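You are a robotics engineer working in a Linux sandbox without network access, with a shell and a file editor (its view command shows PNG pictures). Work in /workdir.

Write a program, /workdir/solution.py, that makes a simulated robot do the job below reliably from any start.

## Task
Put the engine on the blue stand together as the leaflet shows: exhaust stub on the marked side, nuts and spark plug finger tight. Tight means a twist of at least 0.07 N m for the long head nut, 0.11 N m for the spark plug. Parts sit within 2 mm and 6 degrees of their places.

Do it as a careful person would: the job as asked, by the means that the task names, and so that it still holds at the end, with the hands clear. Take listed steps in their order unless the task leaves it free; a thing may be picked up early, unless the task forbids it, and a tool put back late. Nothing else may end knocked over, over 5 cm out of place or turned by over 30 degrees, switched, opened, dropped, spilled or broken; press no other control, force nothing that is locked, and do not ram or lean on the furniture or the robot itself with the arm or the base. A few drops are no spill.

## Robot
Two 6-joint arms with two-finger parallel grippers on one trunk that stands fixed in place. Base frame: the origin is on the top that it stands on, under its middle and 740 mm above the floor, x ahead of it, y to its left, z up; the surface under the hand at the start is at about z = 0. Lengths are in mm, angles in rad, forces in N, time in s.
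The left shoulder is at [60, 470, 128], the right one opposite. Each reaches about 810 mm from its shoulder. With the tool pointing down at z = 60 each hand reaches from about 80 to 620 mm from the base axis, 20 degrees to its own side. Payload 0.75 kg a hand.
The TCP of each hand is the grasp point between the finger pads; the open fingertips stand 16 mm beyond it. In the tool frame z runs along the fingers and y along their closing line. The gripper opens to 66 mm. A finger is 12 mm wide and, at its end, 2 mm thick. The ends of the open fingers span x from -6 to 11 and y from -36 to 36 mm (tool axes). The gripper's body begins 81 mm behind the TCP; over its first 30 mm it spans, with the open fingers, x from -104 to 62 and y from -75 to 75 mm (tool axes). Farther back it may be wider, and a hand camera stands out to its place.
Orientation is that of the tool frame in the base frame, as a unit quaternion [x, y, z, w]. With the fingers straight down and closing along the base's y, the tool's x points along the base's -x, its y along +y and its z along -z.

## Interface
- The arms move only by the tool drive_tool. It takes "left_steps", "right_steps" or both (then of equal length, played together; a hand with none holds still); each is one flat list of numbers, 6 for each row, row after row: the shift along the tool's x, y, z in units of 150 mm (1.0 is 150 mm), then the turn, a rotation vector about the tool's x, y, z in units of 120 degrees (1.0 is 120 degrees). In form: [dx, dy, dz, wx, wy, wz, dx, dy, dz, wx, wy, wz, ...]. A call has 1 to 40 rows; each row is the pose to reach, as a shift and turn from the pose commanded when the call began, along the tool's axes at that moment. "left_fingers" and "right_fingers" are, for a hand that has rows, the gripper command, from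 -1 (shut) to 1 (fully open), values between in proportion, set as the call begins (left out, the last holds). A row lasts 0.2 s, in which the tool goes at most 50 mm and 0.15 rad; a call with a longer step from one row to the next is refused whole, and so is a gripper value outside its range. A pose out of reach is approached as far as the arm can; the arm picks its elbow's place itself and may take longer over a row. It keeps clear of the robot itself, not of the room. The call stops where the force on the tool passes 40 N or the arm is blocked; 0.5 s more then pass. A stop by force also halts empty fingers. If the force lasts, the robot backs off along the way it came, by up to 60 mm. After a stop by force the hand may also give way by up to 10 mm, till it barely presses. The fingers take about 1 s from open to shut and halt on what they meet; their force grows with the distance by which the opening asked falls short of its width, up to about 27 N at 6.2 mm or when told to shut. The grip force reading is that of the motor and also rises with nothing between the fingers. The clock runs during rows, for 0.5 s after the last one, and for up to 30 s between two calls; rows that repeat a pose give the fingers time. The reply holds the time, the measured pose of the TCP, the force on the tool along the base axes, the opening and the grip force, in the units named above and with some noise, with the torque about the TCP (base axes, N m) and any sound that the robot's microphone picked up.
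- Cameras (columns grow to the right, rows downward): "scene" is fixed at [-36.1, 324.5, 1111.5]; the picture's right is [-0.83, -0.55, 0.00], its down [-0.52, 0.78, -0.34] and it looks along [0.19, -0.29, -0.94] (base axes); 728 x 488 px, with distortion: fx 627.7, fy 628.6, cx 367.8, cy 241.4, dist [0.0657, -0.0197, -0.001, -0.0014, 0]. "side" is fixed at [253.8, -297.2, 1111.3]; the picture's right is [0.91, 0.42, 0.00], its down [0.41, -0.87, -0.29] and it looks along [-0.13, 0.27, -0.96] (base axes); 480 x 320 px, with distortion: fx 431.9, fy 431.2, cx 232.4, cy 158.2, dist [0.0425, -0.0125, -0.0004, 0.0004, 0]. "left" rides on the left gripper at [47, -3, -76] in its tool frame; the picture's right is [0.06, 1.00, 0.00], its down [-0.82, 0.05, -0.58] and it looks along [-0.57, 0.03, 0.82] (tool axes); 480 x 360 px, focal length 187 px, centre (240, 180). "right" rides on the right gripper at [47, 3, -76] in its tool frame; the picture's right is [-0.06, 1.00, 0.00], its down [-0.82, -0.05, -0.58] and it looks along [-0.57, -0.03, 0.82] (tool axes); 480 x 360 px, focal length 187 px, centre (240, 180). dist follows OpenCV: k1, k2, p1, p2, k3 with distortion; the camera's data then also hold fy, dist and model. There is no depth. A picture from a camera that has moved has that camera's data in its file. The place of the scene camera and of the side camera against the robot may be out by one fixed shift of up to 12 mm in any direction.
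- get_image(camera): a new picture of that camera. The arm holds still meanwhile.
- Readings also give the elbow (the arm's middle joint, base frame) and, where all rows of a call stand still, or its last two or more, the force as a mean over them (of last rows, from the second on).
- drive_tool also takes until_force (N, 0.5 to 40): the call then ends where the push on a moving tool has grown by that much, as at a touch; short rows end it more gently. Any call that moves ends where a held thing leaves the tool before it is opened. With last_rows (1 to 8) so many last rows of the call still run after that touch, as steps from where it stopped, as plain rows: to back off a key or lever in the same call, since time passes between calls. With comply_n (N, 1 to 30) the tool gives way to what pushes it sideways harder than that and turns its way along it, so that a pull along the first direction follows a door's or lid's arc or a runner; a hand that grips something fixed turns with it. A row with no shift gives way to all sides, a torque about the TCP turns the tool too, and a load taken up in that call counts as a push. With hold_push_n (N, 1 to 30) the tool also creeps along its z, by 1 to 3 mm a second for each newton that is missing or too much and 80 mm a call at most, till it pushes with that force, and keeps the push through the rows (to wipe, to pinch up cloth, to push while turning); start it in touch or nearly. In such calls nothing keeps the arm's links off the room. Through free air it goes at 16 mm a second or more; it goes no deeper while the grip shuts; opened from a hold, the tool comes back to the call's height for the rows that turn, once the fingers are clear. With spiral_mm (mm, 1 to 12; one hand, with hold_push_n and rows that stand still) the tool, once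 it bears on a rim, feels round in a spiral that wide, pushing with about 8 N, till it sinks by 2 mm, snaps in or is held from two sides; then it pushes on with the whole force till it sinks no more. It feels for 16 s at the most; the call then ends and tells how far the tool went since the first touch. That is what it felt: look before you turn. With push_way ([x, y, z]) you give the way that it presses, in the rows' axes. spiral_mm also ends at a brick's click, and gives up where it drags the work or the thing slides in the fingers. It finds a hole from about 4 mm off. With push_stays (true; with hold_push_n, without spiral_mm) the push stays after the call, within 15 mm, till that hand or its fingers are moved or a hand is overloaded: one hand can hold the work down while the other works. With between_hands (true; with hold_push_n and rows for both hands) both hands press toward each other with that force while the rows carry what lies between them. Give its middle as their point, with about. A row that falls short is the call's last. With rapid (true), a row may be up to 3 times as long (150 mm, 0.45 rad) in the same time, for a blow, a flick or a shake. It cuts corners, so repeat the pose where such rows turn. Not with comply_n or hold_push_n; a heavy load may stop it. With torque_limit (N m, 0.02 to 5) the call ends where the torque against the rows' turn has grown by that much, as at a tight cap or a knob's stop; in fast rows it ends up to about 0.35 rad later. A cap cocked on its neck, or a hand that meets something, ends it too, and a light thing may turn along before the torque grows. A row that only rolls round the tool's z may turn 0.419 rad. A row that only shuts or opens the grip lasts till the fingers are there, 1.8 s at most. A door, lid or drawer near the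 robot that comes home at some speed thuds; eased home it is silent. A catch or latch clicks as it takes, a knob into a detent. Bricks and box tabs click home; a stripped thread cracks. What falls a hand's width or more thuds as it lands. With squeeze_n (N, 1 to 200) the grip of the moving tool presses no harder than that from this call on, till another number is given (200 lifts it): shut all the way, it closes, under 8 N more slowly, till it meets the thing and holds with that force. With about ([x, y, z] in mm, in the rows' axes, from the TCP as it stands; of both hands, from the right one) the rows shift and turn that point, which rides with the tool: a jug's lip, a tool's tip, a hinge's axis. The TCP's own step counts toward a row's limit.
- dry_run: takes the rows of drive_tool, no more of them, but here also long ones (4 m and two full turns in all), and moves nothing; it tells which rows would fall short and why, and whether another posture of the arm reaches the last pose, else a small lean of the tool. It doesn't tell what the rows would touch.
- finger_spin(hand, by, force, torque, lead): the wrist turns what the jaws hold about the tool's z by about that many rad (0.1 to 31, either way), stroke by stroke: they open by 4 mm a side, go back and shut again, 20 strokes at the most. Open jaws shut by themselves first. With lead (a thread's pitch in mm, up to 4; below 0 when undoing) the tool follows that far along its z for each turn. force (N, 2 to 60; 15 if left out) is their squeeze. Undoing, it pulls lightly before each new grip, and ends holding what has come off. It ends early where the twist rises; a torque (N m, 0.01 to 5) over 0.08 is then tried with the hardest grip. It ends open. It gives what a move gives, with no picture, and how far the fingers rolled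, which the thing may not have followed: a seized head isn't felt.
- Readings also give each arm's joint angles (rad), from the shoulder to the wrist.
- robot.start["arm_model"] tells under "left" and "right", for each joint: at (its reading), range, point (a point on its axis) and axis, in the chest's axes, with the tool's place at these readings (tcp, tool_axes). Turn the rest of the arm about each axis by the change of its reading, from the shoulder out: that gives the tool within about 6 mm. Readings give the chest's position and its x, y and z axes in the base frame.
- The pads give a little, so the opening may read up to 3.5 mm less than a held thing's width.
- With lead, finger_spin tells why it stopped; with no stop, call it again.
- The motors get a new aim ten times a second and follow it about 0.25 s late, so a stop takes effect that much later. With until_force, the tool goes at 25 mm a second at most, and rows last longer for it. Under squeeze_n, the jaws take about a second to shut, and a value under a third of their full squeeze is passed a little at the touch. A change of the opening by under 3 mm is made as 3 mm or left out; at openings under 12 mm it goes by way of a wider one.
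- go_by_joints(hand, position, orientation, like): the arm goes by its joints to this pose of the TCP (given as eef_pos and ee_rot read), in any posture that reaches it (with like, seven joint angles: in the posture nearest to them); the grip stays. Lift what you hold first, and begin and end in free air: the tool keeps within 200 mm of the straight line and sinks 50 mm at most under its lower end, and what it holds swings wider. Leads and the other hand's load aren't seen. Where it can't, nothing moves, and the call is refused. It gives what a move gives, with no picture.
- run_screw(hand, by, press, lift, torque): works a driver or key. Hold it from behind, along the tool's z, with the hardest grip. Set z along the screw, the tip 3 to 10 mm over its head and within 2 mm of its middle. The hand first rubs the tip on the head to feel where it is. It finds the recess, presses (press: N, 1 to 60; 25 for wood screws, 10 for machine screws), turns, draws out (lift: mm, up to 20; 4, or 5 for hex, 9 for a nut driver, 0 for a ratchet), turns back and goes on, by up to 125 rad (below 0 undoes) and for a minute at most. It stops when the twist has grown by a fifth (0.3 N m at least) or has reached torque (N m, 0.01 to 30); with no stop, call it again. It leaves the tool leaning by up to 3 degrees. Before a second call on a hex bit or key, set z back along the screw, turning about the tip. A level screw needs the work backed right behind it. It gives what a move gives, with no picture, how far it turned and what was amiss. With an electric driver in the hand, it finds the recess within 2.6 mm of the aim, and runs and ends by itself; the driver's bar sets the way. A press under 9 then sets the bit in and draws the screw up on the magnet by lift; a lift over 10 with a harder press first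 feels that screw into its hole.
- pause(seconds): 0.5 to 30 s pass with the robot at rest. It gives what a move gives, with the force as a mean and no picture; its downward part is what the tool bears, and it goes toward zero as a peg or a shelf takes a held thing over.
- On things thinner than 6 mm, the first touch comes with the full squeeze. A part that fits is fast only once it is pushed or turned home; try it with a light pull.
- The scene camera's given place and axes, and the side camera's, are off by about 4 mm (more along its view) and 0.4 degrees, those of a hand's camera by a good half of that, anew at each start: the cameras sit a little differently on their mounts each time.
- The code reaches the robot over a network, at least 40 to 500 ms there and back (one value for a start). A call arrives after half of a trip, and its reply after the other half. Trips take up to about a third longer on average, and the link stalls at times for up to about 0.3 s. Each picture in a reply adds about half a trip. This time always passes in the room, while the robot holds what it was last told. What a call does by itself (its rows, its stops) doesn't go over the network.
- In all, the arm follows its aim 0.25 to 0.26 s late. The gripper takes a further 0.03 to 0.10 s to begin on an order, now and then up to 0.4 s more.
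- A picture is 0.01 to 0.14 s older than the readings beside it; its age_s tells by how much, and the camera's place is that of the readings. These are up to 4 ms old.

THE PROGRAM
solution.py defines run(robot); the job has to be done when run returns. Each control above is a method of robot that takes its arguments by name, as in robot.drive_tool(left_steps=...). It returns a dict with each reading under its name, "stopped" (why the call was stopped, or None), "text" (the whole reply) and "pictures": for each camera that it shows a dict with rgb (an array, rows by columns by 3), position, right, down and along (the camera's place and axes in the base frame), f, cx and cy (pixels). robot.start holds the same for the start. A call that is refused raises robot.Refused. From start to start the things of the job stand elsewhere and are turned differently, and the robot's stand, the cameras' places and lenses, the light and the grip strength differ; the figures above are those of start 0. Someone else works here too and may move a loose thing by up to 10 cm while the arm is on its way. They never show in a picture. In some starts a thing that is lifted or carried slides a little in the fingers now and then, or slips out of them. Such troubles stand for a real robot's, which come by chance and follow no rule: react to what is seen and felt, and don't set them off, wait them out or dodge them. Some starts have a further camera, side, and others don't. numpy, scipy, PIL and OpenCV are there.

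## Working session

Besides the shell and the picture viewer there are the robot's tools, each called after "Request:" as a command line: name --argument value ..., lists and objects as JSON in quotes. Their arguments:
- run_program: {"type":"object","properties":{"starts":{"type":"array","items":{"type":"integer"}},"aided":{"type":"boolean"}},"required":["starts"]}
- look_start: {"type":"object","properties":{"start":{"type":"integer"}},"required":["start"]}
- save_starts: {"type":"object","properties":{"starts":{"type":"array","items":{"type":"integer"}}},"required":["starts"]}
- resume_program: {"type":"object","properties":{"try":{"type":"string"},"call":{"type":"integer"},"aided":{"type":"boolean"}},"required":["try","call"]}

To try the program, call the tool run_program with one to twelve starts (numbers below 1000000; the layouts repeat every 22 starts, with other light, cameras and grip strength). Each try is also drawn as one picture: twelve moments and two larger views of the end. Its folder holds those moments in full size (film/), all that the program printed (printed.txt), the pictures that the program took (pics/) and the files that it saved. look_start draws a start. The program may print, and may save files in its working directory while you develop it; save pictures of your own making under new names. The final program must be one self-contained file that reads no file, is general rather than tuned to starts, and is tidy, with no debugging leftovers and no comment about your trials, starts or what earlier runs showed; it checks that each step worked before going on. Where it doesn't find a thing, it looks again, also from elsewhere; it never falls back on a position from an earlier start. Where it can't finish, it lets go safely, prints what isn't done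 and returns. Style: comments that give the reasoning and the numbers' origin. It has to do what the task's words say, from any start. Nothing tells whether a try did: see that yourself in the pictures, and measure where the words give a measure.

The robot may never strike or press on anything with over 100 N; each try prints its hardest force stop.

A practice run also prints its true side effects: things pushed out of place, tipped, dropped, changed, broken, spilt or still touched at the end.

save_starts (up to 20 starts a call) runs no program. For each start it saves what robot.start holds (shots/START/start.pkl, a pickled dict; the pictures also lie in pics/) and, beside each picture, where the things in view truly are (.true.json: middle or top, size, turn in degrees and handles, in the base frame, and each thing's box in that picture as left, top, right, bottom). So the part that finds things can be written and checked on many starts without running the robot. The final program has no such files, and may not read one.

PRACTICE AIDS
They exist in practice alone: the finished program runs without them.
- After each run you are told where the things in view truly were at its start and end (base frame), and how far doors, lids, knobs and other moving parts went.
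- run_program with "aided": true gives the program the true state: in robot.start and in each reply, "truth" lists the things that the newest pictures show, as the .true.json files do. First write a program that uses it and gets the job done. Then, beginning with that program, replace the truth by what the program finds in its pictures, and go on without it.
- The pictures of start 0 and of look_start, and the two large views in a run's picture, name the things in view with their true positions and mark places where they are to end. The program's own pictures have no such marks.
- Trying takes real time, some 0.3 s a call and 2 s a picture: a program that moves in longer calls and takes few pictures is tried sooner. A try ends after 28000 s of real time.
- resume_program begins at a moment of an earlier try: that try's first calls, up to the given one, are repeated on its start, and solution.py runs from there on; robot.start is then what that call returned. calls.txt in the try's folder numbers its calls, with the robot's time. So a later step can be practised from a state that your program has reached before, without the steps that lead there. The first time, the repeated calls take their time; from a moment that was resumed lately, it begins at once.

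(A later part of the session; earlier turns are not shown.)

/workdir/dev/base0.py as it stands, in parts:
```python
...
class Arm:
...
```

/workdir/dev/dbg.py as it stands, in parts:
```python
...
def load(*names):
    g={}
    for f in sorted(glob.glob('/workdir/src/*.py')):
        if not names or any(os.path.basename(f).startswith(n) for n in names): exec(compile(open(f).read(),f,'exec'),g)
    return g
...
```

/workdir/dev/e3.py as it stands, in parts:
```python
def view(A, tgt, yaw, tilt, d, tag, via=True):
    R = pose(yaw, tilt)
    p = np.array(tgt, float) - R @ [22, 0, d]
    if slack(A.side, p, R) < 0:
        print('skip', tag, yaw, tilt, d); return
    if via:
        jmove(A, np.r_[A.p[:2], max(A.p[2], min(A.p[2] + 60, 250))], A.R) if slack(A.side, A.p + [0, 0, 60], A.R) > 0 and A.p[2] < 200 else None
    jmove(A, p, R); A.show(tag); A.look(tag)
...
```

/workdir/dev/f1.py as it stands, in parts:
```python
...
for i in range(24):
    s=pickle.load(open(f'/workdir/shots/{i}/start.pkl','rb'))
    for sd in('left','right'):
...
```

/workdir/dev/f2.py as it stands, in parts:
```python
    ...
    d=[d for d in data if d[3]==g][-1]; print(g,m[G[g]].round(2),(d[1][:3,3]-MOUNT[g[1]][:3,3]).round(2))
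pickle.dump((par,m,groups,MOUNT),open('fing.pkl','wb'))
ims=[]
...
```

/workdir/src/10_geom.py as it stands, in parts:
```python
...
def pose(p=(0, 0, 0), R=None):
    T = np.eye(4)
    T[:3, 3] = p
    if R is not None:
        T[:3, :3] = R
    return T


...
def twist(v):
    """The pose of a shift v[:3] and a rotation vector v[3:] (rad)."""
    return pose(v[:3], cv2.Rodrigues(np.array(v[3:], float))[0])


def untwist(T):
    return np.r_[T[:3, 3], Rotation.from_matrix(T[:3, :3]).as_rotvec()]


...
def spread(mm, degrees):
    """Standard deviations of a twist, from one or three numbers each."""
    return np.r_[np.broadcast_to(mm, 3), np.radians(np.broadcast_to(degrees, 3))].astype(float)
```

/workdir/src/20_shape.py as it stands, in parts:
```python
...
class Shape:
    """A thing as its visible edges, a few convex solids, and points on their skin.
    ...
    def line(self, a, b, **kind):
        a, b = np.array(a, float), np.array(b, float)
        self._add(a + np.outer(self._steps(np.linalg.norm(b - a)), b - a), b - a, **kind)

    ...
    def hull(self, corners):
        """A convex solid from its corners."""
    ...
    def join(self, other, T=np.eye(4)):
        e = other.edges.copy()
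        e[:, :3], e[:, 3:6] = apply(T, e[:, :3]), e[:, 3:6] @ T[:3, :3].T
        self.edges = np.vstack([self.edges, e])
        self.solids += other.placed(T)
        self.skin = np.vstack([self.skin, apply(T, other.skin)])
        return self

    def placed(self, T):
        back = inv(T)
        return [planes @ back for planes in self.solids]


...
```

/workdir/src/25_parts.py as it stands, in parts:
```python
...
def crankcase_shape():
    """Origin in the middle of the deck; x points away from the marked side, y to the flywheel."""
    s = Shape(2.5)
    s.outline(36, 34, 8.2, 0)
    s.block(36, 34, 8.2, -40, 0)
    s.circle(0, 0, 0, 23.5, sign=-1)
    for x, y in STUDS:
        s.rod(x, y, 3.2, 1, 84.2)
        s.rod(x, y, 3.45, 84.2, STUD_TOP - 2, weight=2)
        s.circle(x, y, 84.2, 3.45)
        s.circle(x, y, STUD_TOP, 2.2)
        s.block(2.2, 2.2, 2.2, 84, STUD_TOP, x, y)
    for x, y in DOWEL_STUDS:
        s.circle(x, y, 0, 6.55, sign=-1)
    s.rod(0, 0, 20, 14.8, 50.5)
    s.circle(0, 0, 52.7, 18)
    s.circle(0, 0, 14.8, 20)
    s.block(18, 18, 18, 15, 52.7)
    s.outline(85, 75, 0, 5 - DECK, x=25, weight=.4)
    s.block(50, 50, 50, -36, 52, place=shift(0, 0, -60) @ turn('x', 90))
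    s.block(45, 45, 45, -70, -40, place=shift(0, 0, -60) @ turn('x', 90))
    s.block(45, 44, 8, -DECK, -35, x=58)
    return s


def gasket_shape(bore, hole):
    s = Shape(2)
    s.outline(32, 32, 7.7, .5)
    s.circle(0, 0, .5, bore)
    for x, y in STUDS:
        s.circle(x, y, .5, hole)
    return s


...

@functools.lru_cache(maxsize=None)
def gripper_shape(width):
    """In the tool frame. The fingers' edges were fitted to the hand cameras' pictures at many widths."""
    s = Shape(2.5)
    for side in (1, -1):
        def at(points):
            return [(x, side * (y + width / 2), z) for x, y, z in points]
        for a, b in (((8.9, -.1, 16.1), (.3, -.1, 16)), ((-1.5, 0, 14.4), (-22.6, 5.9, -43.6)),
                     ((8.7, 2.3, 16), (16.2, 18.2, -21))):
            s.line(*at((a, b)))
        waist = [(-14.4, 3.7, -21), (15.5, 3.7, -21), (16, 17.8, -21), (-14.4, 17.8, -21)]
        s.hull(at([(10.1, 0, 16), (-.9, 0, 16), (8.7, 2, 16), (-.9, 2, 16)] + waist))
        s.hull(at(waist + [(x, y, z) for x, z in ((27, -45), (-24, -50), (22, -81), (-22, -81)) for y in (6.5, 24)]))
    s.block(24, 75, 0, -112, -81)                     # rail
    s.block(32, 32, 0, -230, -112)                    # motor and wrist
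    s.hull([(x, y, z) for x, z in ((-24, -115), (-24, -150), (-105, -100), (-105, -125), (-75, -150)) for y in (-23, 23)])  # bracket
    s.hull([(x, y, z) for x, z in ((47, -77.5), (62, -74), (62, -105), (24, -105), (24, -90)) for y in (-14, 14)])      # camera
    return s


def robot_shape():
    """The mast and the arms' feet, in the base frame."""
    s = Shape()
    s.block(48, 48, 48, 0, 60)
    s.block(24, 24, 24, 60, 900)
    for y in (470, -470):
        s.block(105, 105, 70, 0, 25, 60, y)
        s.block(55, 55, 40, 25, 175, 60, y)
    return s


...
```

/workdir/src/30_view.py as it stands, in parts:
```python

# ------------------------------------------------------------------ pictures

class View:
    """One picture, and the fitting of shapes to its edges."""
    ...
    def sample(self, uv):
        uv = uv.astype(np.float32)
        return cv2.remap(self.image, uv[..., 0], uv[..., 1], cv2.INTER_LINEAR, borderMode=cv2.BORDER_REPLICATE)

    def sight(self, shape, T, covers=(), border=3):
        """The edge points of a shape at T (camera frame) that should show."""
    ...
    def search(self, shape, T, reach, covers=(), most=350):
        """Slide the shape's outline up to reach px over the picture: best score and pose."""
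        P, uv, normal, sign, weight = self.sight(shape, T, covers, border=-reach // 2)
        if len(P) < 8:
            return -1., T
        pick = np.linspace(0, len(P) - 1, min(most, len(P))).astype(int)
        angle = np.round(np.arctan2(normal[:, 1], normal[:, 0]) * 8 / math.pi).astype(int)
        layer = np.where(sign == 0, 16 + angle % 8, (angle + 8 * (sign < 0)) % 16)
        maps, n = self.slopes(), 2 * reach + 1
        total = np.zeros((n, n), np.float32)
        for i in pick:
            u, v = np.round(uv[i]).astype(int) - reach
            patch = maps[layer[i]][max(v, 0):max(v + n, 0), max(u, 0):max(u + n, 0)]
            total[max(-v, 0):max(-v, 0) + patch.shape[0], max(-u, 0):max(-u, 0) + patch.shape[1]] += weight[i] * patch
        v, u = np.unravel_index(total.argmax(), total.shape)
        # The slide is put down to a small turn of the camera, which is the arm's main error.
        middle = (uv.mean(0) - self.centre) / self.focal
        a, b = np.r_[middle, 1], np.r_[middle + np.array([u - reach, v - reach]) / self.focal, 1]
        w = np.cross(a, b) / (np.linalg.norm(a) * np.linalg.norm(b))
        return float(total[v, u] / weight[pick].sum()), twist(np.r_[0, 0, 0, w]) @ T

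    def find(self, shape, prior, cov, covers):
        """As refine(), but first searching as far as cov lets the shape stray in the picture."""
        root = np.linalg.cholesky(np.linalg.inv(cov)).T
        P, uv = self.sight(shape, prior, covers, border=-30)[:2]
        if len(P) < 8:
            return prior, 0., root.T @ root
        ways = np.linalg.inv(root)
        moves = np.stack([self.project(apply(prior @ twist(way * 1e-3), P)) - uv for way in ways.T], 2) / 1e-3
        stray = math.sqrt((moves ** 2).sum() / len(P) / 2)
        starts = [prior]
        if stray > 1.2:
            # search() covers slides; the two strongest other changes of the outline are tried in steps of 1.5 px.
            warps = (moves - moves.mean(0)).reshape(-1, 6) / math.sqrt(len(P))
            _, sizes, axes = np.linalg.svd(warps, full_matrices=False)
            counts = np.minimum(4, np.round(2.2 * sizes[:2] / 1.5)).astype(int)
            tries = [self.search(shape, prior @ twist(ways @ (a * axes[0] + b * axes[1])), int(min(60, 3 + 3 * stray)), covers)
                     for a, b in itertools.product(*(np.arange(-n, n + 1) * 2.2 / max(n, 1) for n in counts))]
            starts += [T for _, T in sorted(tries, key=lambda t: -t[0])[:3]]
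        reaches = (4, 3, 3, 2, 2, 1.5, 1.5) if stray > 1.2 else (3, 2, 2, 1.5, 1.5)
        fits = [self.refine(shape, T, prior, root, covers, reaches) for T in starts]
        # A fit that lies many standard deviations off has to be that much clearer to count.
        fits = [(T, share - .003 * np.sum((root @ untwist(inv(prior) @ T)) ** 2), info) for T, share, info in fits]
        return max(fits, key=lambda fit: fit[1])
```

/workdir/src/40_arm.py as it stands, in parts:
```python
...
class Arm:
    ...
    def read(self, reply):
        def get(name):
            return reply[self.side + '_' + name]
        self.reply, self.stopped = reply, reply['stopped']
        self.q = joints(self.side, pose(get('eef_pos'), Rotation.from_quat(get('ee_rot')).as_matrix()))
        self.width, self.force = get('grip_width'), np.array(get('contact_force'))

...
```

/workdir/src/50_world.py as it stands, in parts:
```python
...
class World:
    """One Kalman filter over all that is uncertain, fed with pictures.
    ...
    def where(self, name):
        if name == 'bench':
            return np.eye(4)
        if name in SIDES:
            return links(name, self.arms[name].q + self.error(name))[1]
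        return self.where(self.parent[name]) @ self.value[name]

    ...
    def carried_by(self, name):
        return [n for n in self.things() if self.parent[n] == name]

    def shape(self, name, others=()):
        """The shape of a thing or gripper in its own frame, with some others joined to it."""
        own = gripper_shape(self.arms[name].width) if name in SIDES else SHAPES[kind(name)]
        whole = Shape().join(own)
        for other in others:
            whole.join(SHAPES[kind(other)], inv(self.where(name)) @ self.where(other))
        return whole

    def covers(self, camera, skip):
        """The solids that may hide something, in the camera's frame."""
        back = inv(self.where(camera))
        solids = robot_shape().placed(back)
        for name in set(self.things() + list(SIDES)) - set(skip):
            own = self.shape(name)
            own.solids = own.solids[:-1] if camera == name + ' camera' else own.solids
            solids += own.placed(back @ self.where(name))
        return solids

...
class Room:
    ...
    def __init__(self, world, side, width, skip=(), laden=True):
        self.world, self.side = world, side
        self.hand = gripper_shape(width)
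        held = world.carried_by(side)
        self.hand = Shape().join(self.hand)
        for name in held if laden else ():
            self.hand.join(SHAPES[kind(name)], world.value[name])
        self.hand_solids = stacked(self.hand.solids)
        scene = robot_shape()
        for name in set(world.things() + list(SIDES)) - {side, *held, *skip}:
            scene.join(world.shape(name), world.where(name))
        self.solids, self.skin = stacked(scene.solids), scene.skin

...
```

View /workdir/v/a.png

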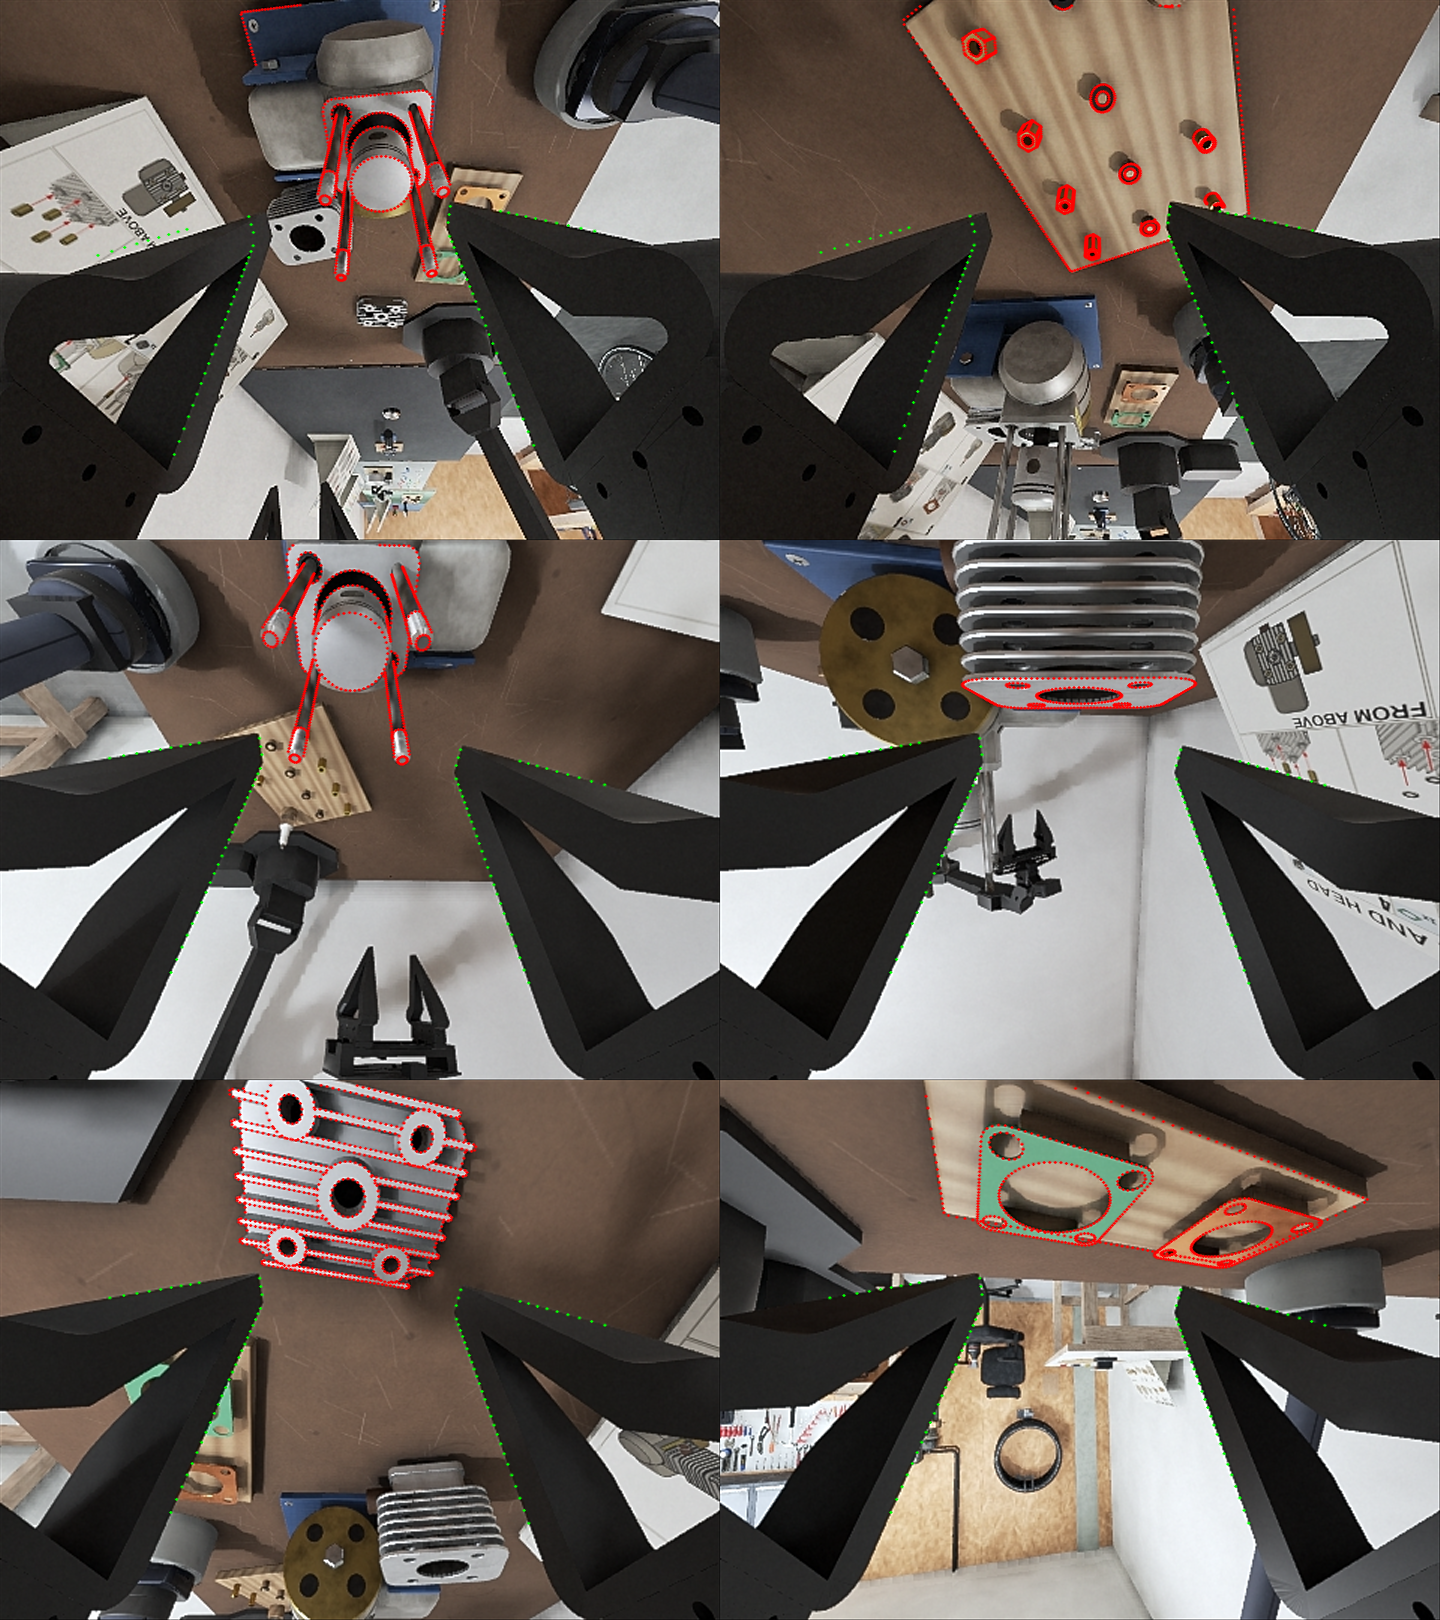

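```bash
cd /workdir; python3 - <<'E'
p='/workdir/src/30_view.py'; s=open(p).read()
old=s[s.index("        # The slide is put down"):s.index("    def find(")]
s=s.replace(old,"        return float(total[v, u] / weight[pick].sum()), np.array([u - reach, v - reach])\n\n")
s=s.replace('over the picture: best score and pose."""','over the picture: best score and slide."""').replace("            return -1., T\n","            return -1., np.zeros(2)\n")
old=s[s.index("            # search() covers slides"):s.index("        reaches = (4, 3")]
new='''            # search() covers slides; the three strongest other changes of the outline are tried in steps of 2 px.
            slide = np.linalg.pinv(moves.mean(0))
            warps = (moves - moves.mean(0)) @ (np.eye(6) - slide @ moves.mean(0))
            _, sizes, axes = np.linalg.svd(warps.reshape(-1, 6) / math.sqrt(len(P)), full_matrices=False)
            counts = np.minimum((4, 2, 1), np.round(2.2 * sizes[:3] / 2)).astype(int)
            tries = []
            for amounts in itertools.product(*(np.arange(-n, n + 1) * 2.2 / (n + .5) for n in counts)):
                step = amounts @ axes[:3]
                score, by = self.search(shape, prior @ twist(ways @ step), int(min(60, 3 + 3 * stray)), covers)
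                tries.append((score, step + slide @ by))
            for _, step in sorted(tries, key=lambda t: -t[0])[:4]:
                for _ in range(2):
                    step = step + slide @ self.search(shape, prior @ twist(ways @ step), 5, covers)[1]
                starts.append(prior @ twist(ways @ step))
'''
s=s.replace(old,new)
open(p,'w').write(s)
p='/workdir/src/25_parts.py'; s=open(p).read()
s=s.replace("[(10.1, 0, 16), (-.9, 0, 16), (8.7, 2, 16), (-.9, 2, 16)]","[(9.2, 0, 15.8), (-.9, 0, 15.8), (8.4, 1.9, 15.8), (-.9, 1.9, 15.8)]")
s=s.replace("            s.line(*at((a, b)))\n","            s.line(*at((a, b)), sign=-side * (1 if a[2] > b[2] + 20 and a[0] > 0 else -1))\n")
open(p,'w').write(s)
E
cat > dev/t2.py <<'E'
from dbg import *
globals().update(load('1','2','3','4','5'))
import time
np.set_printoptions(suppress=True,linewidth=200,precision=2)
par,m,groups,MOUNT=pickle.load(open('fing.pkl','rb'))
for i in range(24):
    class R: start=pickle.load(open(f'/workdir/shots/{i}/start.pkl','rb'))
    arms={s:Arm(R,s) for s in SIDES}; W=World(arms); out=[]
    for s in SIDES:
        t=time.time(); v=View(R.start['pictures'][s]); sh=W.see(v,s+' camera',s)
        out+=['%.2f'%sh, (untwist(inv(MOUNTS[s])@W.value[s+' camera'])/spread(1,1))[:3],m[groups.index((i,s))][:3],'%.1f'%(time.time()-t)]
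    print(i,*out)
P,uv,nr,sg,w=v.sight(W.shape(s),inv(W.where(s+' camera'))@W.where(s))
d=(v.sample((uv+2*nr)[None])-v.sample((uv-2*nr)[None]))[0].mean(1); print(np.c_[sg,d].T)
E
cd dev; python3 t2.py
```

```text
0 0.26 [0. 0. 0.] [-0.33  0.2  -1.5 ] 0.2 0.44 [ 0.06 -0.   -0.35] [ 0.33 -0.13 -0.55] 0.2
1 0.10 [0. 0. 0.] [-1.06 -0.32  3.15] 0.2 0.25 [0. 0. 0.] [-1.02 -0.06 -2.7 ] 0.2
2 0.26 [0. 0. 0.] [ 0.53 -1.12  1.93] 0.2 0.10 [0. 0. 0.] [-0.58  1.47 -2.48] 0.2
3 0.16 [0. 0. 0.] [0.61 0.08 3.99] 0.3 0.31 [0. 0. 0.] [0.43 0.96 0.45] 0.2
4 0.24 [0. 0. 0.] [-0.26  1.29  4.34] 0.3 0.17 [0. 0. 0.] [ 2.11 -1.34 -6.25] 0.2
5 0.32 [0. 0. 0.] [-1.02 -0.91  0.29] 0.3 0.46 [ 1.71 -0.51  0.46] [ 2.25 -0.64  0.28] 0.3
6 0.08 [0. 0. 0.] [-0.94 -1.64 -5.86] 0.2 0.36 [0. 0. 0.] [-0.14  1.19  6.56] 0.3
7 0.14 [0. 0. 0.] [-1.4   0.96  2.44] 0.3 0.31 [0. 0. 0.] [-1.7  -0.15 -0.48] 0.3
8 0.23 [0. 0. 0.] [-0.4  -2.03  4.03] 0.3 0.25 [0. 0. 0.] [-0.35 -2.    3.31] 0.2
9 -0.00 [0. 0. 0.] [-0.89  0.62 -2.77] 0.2 0.13 [0. 0. 0.] [ 1.07 -0.34 -2.58] 0.2
10 0.18 [0. 0. 0.] [-0.79  2.45  0.96] 0.3 0.41 [ 1.94 -1.08 -0.19] [ 0.47  0.03 -4.68] 0.3
11 0.16 [0. 0. 0.] [ 1.05  0.95 -0.73] 0.3 -0.00 [0. 0. 0.] [ 0.97  0.02 -3.32] 0.2
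12 0.20 [0. 0. 0.] [ 1.37  1.58 -0.91] 0.2 0.36 [0. 0. 0.] [ 1.54 -1.28 -1.02] 0.3
13 0.19 [0. 0. 0.] [-1.18  1.5  -7.63] 0.3 -0.00 [0. 0. 0.] [ 0.49 -0.98 -3.3 ] 0.2
14 0.07 [0. 0. 0.] [ 0.35 -0.28  4.69] 0.3 0.35 [0. 0. 0.] [ 0.04  2.11 -6.52] 0.2
15 0.18 [0. 0. 0.] [-1.    0.65  2.9 ] 0.3 0.24 [0. 0. 0.] [-1.2  -1.12 -0.94] 0.2
16 0.39 [0. 0. 0.] [-1.4   0.05  2.97] 0.3 0.12 [0. 0. 0.] [-1.08 -2.23  5.57] 0.2
17 0.16 [0. 0. 0.] [-0.28  0.86 -3.26] 0.2 0.56 [-0.98  0.99  5.5 ] [-0.87  1.08  5.37] 0.3
18 0.13 [0. 0. 0.] [-1.46  1.19 -3.88] 0.2 0.56 [ 0.77 -0.14 -1.82] [ 1.02 -0.29 -1.75] 0.2
19 0.08 [0. 0. 0.] [ 0.91 -0.72  4.3 ] 0.2 0.35 [0. 0. 0.] [ 1.3  -1.53  0.77] 0.2
20 0.14 [0. 0. 0.] [0.4  0.15 1.35] 0.2 0.21 [0. 0. 0.] [-0.77 -0.49 -3.79] 0.2
21 0.14 [0. 0. 0.] [-1.2  -0.59 -1.77] 0.2 0.38 [0. 0. 0.] [0.51 0.44 0.56] 0.2
22 0.14 [0. 0. 0.] [-0.38  1.23  6.55] 0.2 -0.00 [0. 0. 0.] [ 0.9   1.12 -3.46] 0.2
23 0.19 [0. 0. 0.] [ 0.48 -1.25 -3.18] 0.2 0.44 [-0.24 -1.16  1.52] [-0.5  -1.44  1.35] 0.2
[[   1.      1.      1.      1.      1.      1.      1.      1.      1.      1.      1.      1.      1.      1.      1.      1.      1.      1.      1.      1.      1.      1.      1.      1.
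     1.      1.      1.      1.     -1.     -1.     -1.     -1.     -1.     -1.     -1.     -1.     -1.     -1.     -1.     -1.     -1.     -1.     -1.     -1.     -1.     -1.     -1.     -1.
    -1.     -1.     -1.     -1.     -1.     -1.     -1.     -1.     -1.     -1.     -1.     -1.     -1.     -1.     -1.     -1.     -1.     -1.     -1.     -1.     -1.     -1.     -1.     -1.
     1.      1.      1.      1.      1.      1.      1.      1.      1.      1.      1.      1.      1.      1.      1.      1.  ]
 [ -58.84  -52.18  -59.01  -59.78  -57.74  -60.11  -59.19  -60.24  -59.1   -62.27  -61.18  -56.23  -52.09  -51.76  -49.2   -46.45  -38.3  -135.69 -177.35 -195.43 -193.44 -195.44 -194.85 -192.39
  -194.96 -191.98 -193.9  -197.03   37.6    33.41   32.68   33.16   31.95   33.4    34.19   34.34   27.1    25.35   23.41   26.24   24.89   26.84   32.06   31.3    38.3    37.96   38.06   37.23
    35.23   32.55   30.75   29.72   28.82   27.18   29.49   26.53   36.85   46.62   82.78  116.98  126.13  126.51  102.7    62.3    62.14   50.68   40.38   35.68   34.71    8.46    0.49   19.52
   -27.17  -19.29  -16.46  -14.34  -13.43  -31.17  -84.92 -117.08 -137.53 -136.22 -132.16 -132.79 -134.16 -137.66 -135.86 -140.47]]
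```

```bash
cd /workdir; python3 - <<'E'
p='/workdir/src/25_parts.py'; s=open(p).read()
old=s[s.index("        for a, b in (((8.9"):s.index("        waist =")]
s=s.replace(old,'''        s.line(*at([(8.9, -.1, 16.1), (.3, -.1, 16)]), sign=-side)
        s.line(*at([(-1.5, 0, 14.4), (-22.6, 5.9, -43.6)]), sign=-side)
        s.line(*at([(8.7, 2.3, 16), (16.2, 18.2, -21)]), sign=side)
''')
open(p,'w').write(s)
E
cd dev; python3 t2.py | head -24; python3 t1.py | head -36
```

```text
0 0.87 [ 0.02 -0.04 -1.54] [-0.33  0.2  -1.5 ] 0.3 0.94 [ 0.19  0.03 -0.37] [ 0.33 -0.13 -0.55] 0.3
1 0.46 [-0.44 -1.17  5.79] [-1.06 -0.32  3.15] 0.2 -0.01 [0. 0. 0.] [-1.02 -0.06 -2.7 ] 0.2
2 0.89 [ 0.66 -1.15  1.81] [ 0.53 -1.12  1.93] 0.3 -0.00 [0. 0. 0.] [-0.58  1.47 -2.48] 0.2
3 0.85 [0.61 0.06 3.95] [0.61 0.08 3.99] 0.3 0.95 [0.29 1.01 0.47] [0.43 0.96 0.45] 0.3
4 0.79 [-0.02  1.13  4.37] [-0.26  1.29  4.34] 0.3 0.42 [-0.35 -0.09 -0.67] [ 2.11 -1.34 -6.25] 0.2
5 0.85 [-0.85 -1.16  0.34] [-1.02 -0.91  0.29] 0.3 0.92 [ 1.94 -0.45  0.33] [ 2.25 -0.64  0.28] 0.3
6 0.83 [-1.91 -2.61 -2.58] [-0.94 -1.64 -5.86] 0.2 0.86 [-0.25  1.31  6.65] [-0.14  1.19  6.56] 0.3
7 0.83 [-0.96  0.84  2.48] [-1.4   0.96  2.44] 0.3 0.86 [-1.74  0.04 -0.31] [-1.7  -0.15 -0.48] 0.3
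8 0.88 [ 0.06 -2.01  3.84] [-0.4  -2.03  4.03] 0.3 0.84 [-0.73 -1.57  3.21] [-0.35 -2.    3.31] 0.3
9 -0.01 [0. 0. 0.] [-0.89  0.62 -2.77] 0.2 0.86 [ 2.14 -1.11  1.07] [ 1.07 -0.34 -2.58] 0.2
10 0.78 [-0.29  2.28  1.01] [-0.79  2.45  0.96] 0.2 0.90 [ 2.18 -1.08 -0.3 ] [ 0.47  0.03 -4.68] 0.3
11 0.81 [ 1.24  0.68 -0.65] [ 1.05  0.95 -0.73] 0.2 -0.00 [0. 0. 0.] [ 0.97  0.02 -3.32] 0.2
12 0.84 [ 1.58  1.3  -0.83] [ 1.37  1.58 -0.91] 0.2 0.83 [ 1.31 -0.97 -0.9 ] [ 1.54 -1.28 -1.02] 0.2
13 0.82 [ 2.27 -1.29 -1.18] [-1.18  1.5  -7.63] 0.3 -0.00 [0. 0. 0.] [ 0.49 -0.98 -3.3 ] 0.2
14 0.86 [2.17 0.86 0.97] [ 0.35 -0.28  4.69] 0.2 0.92 [3.11 0.7  2.19] [ 0.04  2.11 -6.52] 0.3
15 0.86 [-0.77  0.68  2.74] [-1.    0.65  2.9 ] 0.2 0.90 [-1.12 -0.97 -0.77] [-1.2  -1.12 -0.94] 0.2
16 0.88 [-0.93 -0.13  2.95] [-1.4   0.05  2.97] 0.2 0.19 [0. 0. 0.] [-1.08 -2.23  5.57] 0.2
17 -0.00 [0. 0. 0.] [-0.28  0.86 -3.26] 0.2 0.91 [-0.92  1.07  5.4 ] [-0.87  1.08  5.37] 0.2
18 -0.00 [0. 0. 0.] [-1.46  1.19 -3.88] 0.2 0.94 [ 0.83 -0.16 -1.72] [ 1.02 -0.29 -1.75] 0.2
19 0.84 [ 1.1  -0.8   4.31] [ 0.91 -0.72  4.3 ] 0.2 0.96 [ 1.28 -1.3   0.79] [ 1.3  -1.53  0.77] 0.2
20 0.82 [0.9  0.08 1.33] [0.4  0.15 1.35] 0.3 0.94 [-1.71 -1.02 -1.45] [-0.77 -0.49 -3.79] 0.2
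21 0.93 [-0.73 -0.53 -1.95] [-1.2  -0.59 -1.77] 0.2 0.85 [0.03 0.28 0.84] [0.51 0.44 0.56] 0.2
22 0.82 [-0.1   1.06  6.45] [-0.38  1.23  6.55] 0.2 0.59 [ 0.61 -0.45 -1.76] [ 0.9   1.12 -3.46] 0.2
23 0.32 [0. 0. 0.] [ 0.48 -1.25 -3.18] 0.2 0.93 [-0.27 -1.15  1.3 ] [-0.5  -1.44  1.35] 0.2
[  0.4  -17.04  83.33  -0.25 114.75   0.18] (np.float64(1.2710574864626038e-13), 3.2229635308230576e-15)
0.8175507170094585 [-0.1   1.06  6.45 -0.05  0.06  0.01] [-4.58  0.17  4.67]
[ 35.51 -12.94  78.2    0.1  115.66  35.44] (np.float64(1.3923737144427707e-13), 1.0120032814376781e-14)
0.5891164268001348 [ 0.61 -0.45 -1.76  0.06  0.01 -0.07] [ 1.34  0.69 -1.18]
2 crankcase -0.01 0.83 [-15.95  17.4    3.12   2.94   0.99   1.15] [-0.23 -0.05 -0.02 -2.04  2.46  0.49] [197.73  13.51 118.91] 3.1s
3 crankcase -0.01 0.80 [ 0.72  1.96  0.32  0.14 -0.53 -0.15] [-0.05 -0.03  0.15 -2.31  2.01  1.98] [197.99  15.87 118.47] 0.7s
4 crankcase 0.00 0.69 [ 0.72  1.12  0.41  0.14 -0.33 -0.05] [ 0.08  0.01  0.22 -2.44  1.76  2.39] [198.11  16.93 118.25] 0.4s
5 crankcase 0.00 0.76 [ 0.5   0.03 -0.5  -0.04  0.   -0.14] [ 0.1  -0.02  0.23 -2.41  1.81  2.38] [197.74  16.87 118.25] 0.4s
6 crankcase 0.00 0.79 [-0.12 -0.07 -0.49  0.02  0.05 -0.01] [ 0.08 -0.1   0.33 -2.4   1.81  2.45] [197.59  16.39 118.27] 0.4s
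7 crankcase 0.00 0.84 [-0.43  0.27 -0.06  0.03  0.06  0.03] [ 0.1  -0.12  0.33 -2.43  1.82  2.48] [197.42  16.46 118.26] 0.4s
8 board 0.00 0.78 [  3.29 -14.85  -1.27   0.13   0.24   0.1 ] [ 0.01 -0.07  0.2  -2.42  1.97  2.54] [ 115.19 -223.25   -0.41] 1.2s
9 board 0.00 0.81 [ 0.11  1.5   0.12  0.1   0.04 -0.17] [-0.03  0.01  0.13 -2.42  1.97  2.5 ] [ 116.37 -222.79   -0.4 ] 0.5s
10 board 0.00 0.65 [ 0.3  -0.62 -0.11  0.1  -0.07  0.02] [-0.03  0.01  0.15 -2.35  2.03  2.43] [ 115.67 -223.3    -0.32] 1.3s
12 board 0.00 0.68 [ 0.31  1.13 -0.02  0.19 -0.06  0.01] [-0.04  0.01  0.19 -2.37  2.06  2.38] [ 115.89 -223.65   -0.33] 0.7s
13 board 0.00 0.67 [ 0.    0.23 -0.33  0.03  0.06 -0.04] [-0.04 -0.06  0.25 -2.37  2.04  2.4 ] [ 115.75 -223.79   -0.42] 0.4s
14 board 0.00 0.74 [0.17 0.04 0.09 0.01 0.04 0.02] [-0.05 -0.06  0.25 -2.37  2.04  2.45] [ 115.83 -223.8    -0.43] 0.6s
15 board 0.00 0.68 [ 0.06 -0.07  0.13  0.03  0.01  0.09] [-0.05 -0.06  0.24 -2.37  2.05  2.44] [ 115.77 -223.81   -0.43] 0.5s
16 crankcase 0.93 0.77 [ 2.27  8.15 -4.01  0.8   0.08  3.55] [ 0.7   0.11 -0.72  0.77 -0.05 -2.23] [193.58  17.06 118.69] 3.0s
17 crankcase 0.92 0.75 [ 0.6  -0.29  0.34 -0.09  0.18  0.06] [ 0.64  0.2  -0.79  0.71 -0.04 -2.51] [194.9   16.83 118.59] 0.4s
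18 crankcase 0.98 0.67 [ 0.52 -0.48  0.72 -0.09  0.15 -0.07] [ 0.56  0.23 -0.78  0.69 -0.07 -2.75] [196.    16.81 118.47] 0.4s
19 crankcase 0.83 0.73 [ 1.02 -0.04  0.15 -0.05 -0.09  0.09] [ 0.6   0.18 -0.71  0.67 -0.09 -2.72] [195.86  16.95 118.45] 0.4s
20 crankcase 0.91 0.77 [-0.88  0.84 -0.34  0.16  0.08 -0.11] [ 0.61  0.14 -0.69  0.62 -0.13 -2.68] [195.82  17.14 118.45] 0.4s
21 crankcase 0.85 0.77 [-0.51  0.28 -0.16  0.08  0.01 -0.06] [ 0.59  0.12 -0.66  0.63 -0.13 -2.7 ] [195.77  17.33 118.47] 0.5s
23 cylinder 0.86 0.91 [-1.61 -4.88  1.09  0.05 -0.12 -1.37] [ 0.58  0.13 -0.63  0.64 -0.14 -2.72] [282.54 131.15   0.22] 0.7s
24 cylinder 0.93 0.80 [ 0.36  1.05  0.57  0.04 -0.18  0.12] [ 0.61  0.09 -0.57  0.58 -0.18 -2.67] [282.74 131.27   0.21] 0.3s
25 cylinder 0.92 0.86 [ 0.05  0.24  0.23 -0.07 -0.1   0.06] [ 0.59  0.11 -0.59  0.58 -0.19 -2.71] [282.94 131.29   0.21] 0.3s
26 cylinder 0.96 0.86 [ 0.49 -0.89 -0.03 -0.03 -0.05 -0.1 ] [ 0.6   0.08 -0.56  0.56 -0.18 -2.71] [282.56 131.33   0.2 ] 0.3s
27 head 0.95 0.84 [-2.88 -4.45  0.99  0.08  0.03 -0.95] [ 0.6   0.07 -0.51  0.57 -0.2  -2.72] [207.45 373.57   0.5 ] 1.0s
28 head 0.92 0.84 [-0.49  0.41  0.27  0.1   0.08 -0.03] [ 0.59  0.07 -0.5   0.58 -0.21 -2.73] [207.55 373.77   0.57] 0.5s
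29 head 0.74 0.86 [-0.09  0.83 -0.16  0.12  0.06 -0.07] [ 0.59  0.07 -0.49  0.58 -0.21 -2.75] [207.8  373.74   0.56] 0.5s
30 head 0.68 0.83 [ 0.07  0.23 -0.14  0.1   0.06 -0.03] [ 0.58  0.07 -0.49  0.59 -0.2  -2.78] [207.83 373.71   0.56] 0.5s
31 head 0.70 0.85 [ 0.33  0.07 -0.33  0.08 -0.05  0.06] [ 0.58  0.06 -0.47  0.59 -0.21 -2.8 ] [207.78 373.73   0.49] 0.5s
32 rest 0.88 0.83 [-3.23 -9.44 -0.2   0.03  0.06  0.21] [ 0.57  0.06 -0.47  0.6  -0.2  -2.8 ] [ 88.36 199.78  -0.06] 1.0s
33 rest 0.91 0.81 [-0.05  0.45  0.1  -0.02  0.07  0.19] [ 0.57  0.06 -0.47  0.59 -0.2  -2.8 ] [ 88.63 199.8   -0.02] 0.6s
34 rest 0.84 0.80 [-0.35 -0.98  0.29 -0.09  0.13  0.01] [ 0.56  0.05 -0.47  0.59 -0.21 -2.84] [ 88.41 200.02   0.01] 0.6s
35 rest 0.88 0.82 [ 0.2   0.55 -0.1   0.09  0.01  0.09] [ 0.57  0.05 -0.47  0.58 -0.21 -2.84] [ 88.53 199.98   0.  ] 0.4s
```

```bash
cd /workdir; python3 - <<'E'
p='/workdir/src/25_parts.py'; s=open(p).read()
old=s[s.index("    s.hull([(x, y, z) for x, z in ((47, -77.5)"):s.index("def robot_shape")]
s=s.replace(old,'''    return s


def camera_shape():
    """The hand camera's housing; apart from the gripper, since it mustn't hide its own view."""
    s = Shape()
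    s.hull([(x, y, z) for x, z in ((40, -76), (62, -72), (62, -105), (24, -105), (24, -90)) for y in (-14, 14)])
    return s


''')
s=s.replace("def robot_shape():","@functools.lru_cache(maxsize=None)\ndef robot_shape():")
open(p,'w').write(s)
p='/workdir/src/50_world.py'; s=open(p).read()
s=s.replace('''            own = self.shape(name)
            own.solids = own.solids[:-1] if camera == name + ' camera' else own.solids
            solids += own.placed(back @ self.where(name))
''','''            solids += self.shape(name).placed(back @ self.where(name))
''')
s=s.replace('''        self.hand = gripper_shape(width)
        held = world.carried_by(side)
        self.hand = Shape().join(self.hand)
''','''        self.hand = camera_shape().join(gripper_shape(width))
        held = world.carried_by(side)
''').replace("        scene = robot_shape()\n","        scene = Shape().join(robot_shape())\n")
open(p,'w').write(s)
E
cd dev; python3 t2.py | head -24; python3 t1.py | head -18
```

```text
0 0.87 [ 0.02 -0.04 -1.54] [-0.33  0.2  -1.5 ] 0.3 0.94 [ 0.19  0.03 -0.37] [ 0.33 -0.13 -0.55] 0.3
1 0.84 [-2.62  0.41 -2.4 ] [-1.06 -0.32  3.15] 0.3 0.87 [-1.32  0.23 -2.52] [-1.02 -0.06 -2.7 ] 0.3
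2 0.89 [ 0.66 -1.15  1.81] [ 0.53 -1.12  1.93] 0.3 0.81 [-0.51  1.32 -2.11] [-0.58  1.47 -2.48] 0.3
3 0.85 [0.61 0.06 3.95] [0.61 0.08 3.99] 0.3 0.95 [0.29 1.01 0.47] [0.43 0.96 0.45] 0.2
4 0.79 [-0.02  1.13  4.37] [-0.26  1.29  4.34] 0.2 0.91 [ 1.79 -1.4  -6.13] [ 2.11 -1.34 -6.25] 0.2
5 0.85 [-0.85 -1.16  0.34] [-1.02 -0.91  0.29] 0.2 0.92 [ 1.94 -0.45  0.33] [ 2.25 -0.64  0.28] 0.2
6 0.83 [-1.91 -2.61 -2.58] [-0.94 -1.64 -5.86] 0.2 0.86 [-0.25  1.31  6.65] [-0.14  1.19  6.56] 0.2
7 0.83 [-0.96  0.84  2.48] [-1.4   0.96  2.44] 0.2 0.86 [-1.74  0.04 -0.3 ] [-1.7  -0.15 -0.48] 0.2
8 0.88 [ 0.06 -2.01  3.84] [-0.4  -2.03  4.03] 0.2 0.84 [-0.73 -1.57  3.21] [-0.35 -2.    3.31] 0.2
9 0.89 [-0.47  0.47 -2.83] [-0.89  0.62 -2.77] 0.2 0.86 [ 2.14 -1.11  1.07] [ 1.07 -0.34 -2.58] 0.2
10 0.78 [-0.29  2.28  1.01] [-0.79  2.45  0.96] 0.2 0.90 [ 2.18 -1.08 -0.3 ] [ 0.47  0.03 -4.68] 0.2
11 0.81 [ 1.24  0.68 -0.65] [ 1.05  0.95 -0.73] 0.2 0.90 [ 0.9  -0.01 -3.12] [ 0.97  0.02 -3.32] 0.2
12 0.84 [ 1.58  1.31 -0.83] [ 1.37  1.58 -0.91] 0.2 0.83 [ 1.31 -0.97 -0.9 ] [ 1.54 -1.28 -1.02] 0.2
13 0.82 [ 2.27 -1.29 -1.18] [-1.18  1.5  -7.63] 0.2 0.93 [ 0.36 -0.82 -3.21] [ 0.49 -0.98 -3.3 ] 0.2
14 0.86 [2.17 0.86 0.97] [ 0.35 -0.28  4.69] 0.2 0.92 [3.11 0.7  2.19] [ 0.04  2.11 -6.52] 0.2
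15 0.86 [-0.77  0.68  2.74] [-1.    0.65  2.9 ] 0.2 0.90 [-1.12 -0.97 -0.77] [-1.2  -1.12 -0.94] 0.2
16 0.88 [-0.93 -0.13  2.95] [-1.4   0.05  2.97] 0.2 0.88 [-3.28  0.18 -3.12] [-1.08 -2.23  5.57] 0.2
17 0.89 [ 0.03  0.69 -3.28] [-0.28  0.86 -3.26] 0.2 0.91 [-0.92  1.07  5.4 ] [-0.87  1.08  5.37] 0.2
18 0.85 [-0.96  0.93 -3.74] [-1.46  1.19 -3.88] 0.2 0.94 [ 0.83 -0.16 -1.72] [ 1.02 -0.29 -1.75] 0.2
19 0.84 [ 1.1  -0.8   4.31] [ 0.91 -0.72  4.3 ] 0.2 0.96 [ 1.28 -1.3   0.79] [ 1.3  -1.53  0.77] 0.2
20 0.82 [0.9  0.08 1.33] [0.4  0.15 1.35] 0.2 0.94 [-1.71 -1.02 -1.45] [-0.77 -0.49 -3.79] 0.2
21 0.93 [-0.73 -0.53 -1.95] [-1.2  -0.59 -1.77] 0.2 0.85 [0.03 0.28 0.84] [0.51 0.44 0.56] 0.2
22 0.82 [-0.1   1.06  6.45] [-0.38  1.23  6.55] 0.2 0.94 [ 0.73  1.06 -3.41] [ 0.9   1.12 -3.46] 0.2
23 0.85 [ 1.05 -1.52 -3.19] [ 0.48 -1.25 -3.18] 0.2 0.93 [-0.27 -1.15  1.3 ] [-0.5  -1.44  1.35] 0.2
[  0.4  -17.04  83.33  -0.25 114.75   0.18] (np.float64(1.2710574864626038e-13), 3.2229635308230576e-15)
0.8175507170094585 [-0.1   1.06  6.45 -0.05  0.06  0.01] [-4.58  0.17  4.67]
[ 35.51 -12.94  78.2    0.1  115.66  35.44] (np.float64(1.3923737144427707e-13), 1.0120032814376781e-14)
0.9447131895292133 [ 0.73  1.06 -3.41 -0.04 -0.03 -0.03] [ 1.05  0.79 -3.4 ]
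2 crankcase 0.92 0.83 [-15.84  17.4    5.45   3.05   0.96   1.05] [-0.23  0.13  0.11 -2.02  2.27  0.42] [197.88  14.13 118.99] 2.7s
3 crankcase 0.88 0.81 [ 0.91  1.39 -0.4   0.13 -0.55 -0.22] [-0.06  0.13  0.15 -2.28  2.04  1.88] [198.07  15.75 118.63] 0.7s
4 crankcase 0.96 0.70 [ 0.77  0.73 -0.08  0.07 -0.29 -0.07] [ 0.04  0.12  0.19 -2.37  1.9   2.2 ] [198.06  16.49 118.44] 0.4s
5 crankcase 0.82 0.76 [ 0.61  0.11 -0.21 -0.    0.02 -0.17] [ 0.06  0.08  0.22 -2.37  1.93  2.22] [197.88  16.33 118.49] 0.4s
6 crankcase 0.73 0.78 [-0.07  0.12 -0.35  0.06  0.06 -0.03] [ 0.06 -0.01  0.3  -2.38  1.93  2.32] [197.73  15.96 118.54] 0.4s
7 crankcase 0.93 0.84 [-0.32  0.25 -0.06 -0.01  0.02  0.04] [ 0.1  -0.01  0.27 -2.39  1.94  2.35] [197.36  16.12 118.66] 0.4s
8 board 0.96 0.79 [  3.72 -15.03  -0.99   0.04   0.17   0.17] [-0.   -0.01  0.2  -2.4   2.02  2.4 ] [ 115.43 -223.56   -0.33] 1.1s
9 board 0.82 0.81 [-0.12  1.35  0.09  0.09  0.05 -0.17] [-0.02  0.03  0.15 -2.39  2.01  2.4 ] [ 116.3  -223.03   -0.34] 0.5s
10 board 0.94 0.65 [ 0.22 -0.61 -0.2   0.08 -0.07  0.06] [-0.03  0.03  0.15 -2.32  2.06  2.34] [ 115.64 -223.32   -0.32] 1.3s
12 board 0.92 0.68 [ 0.02  1.04  0.17  0.16  0.02 -0.03] [-0.03  0.    0.2  -2.36  2.06  2.33] [ 115.83 -223.62   -0.34] 0.6s
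13 board 0.95 0.67 [-0.04  0.35 -0.21  0.02  0.08 -0.07] [-0.03 -0.06  0.26 -2.36  2.05  2.38] [ 115.73 -223.81   -0.4 ] 0.4s
14 board 0.93 0.74 [ 0.1   0.02  0.17 -0.    0.06  0.  ] [-0.04 -0.07  0.27 -2.37  2.04  2.41] [ 115.81 -223.85   -0.4 ] 0.5s
15 board 0.93 0.68 [ 0.06 -0.2   0.48 -0.05  0.01  0.08] [-0.04 -0.05  0.26 -2.36  2.05  2.43] [ 115.73 -223.88   -0.31] 0.4s
16 crankcase 0.93 0.77 [ 2.27  8.19 -3.99  0.81  0.11  3.62] [ 0.71  0.11 -0.71  0.76 -0.06 -2.3 ] [193.6   16.99 118.67] 2.7s
```

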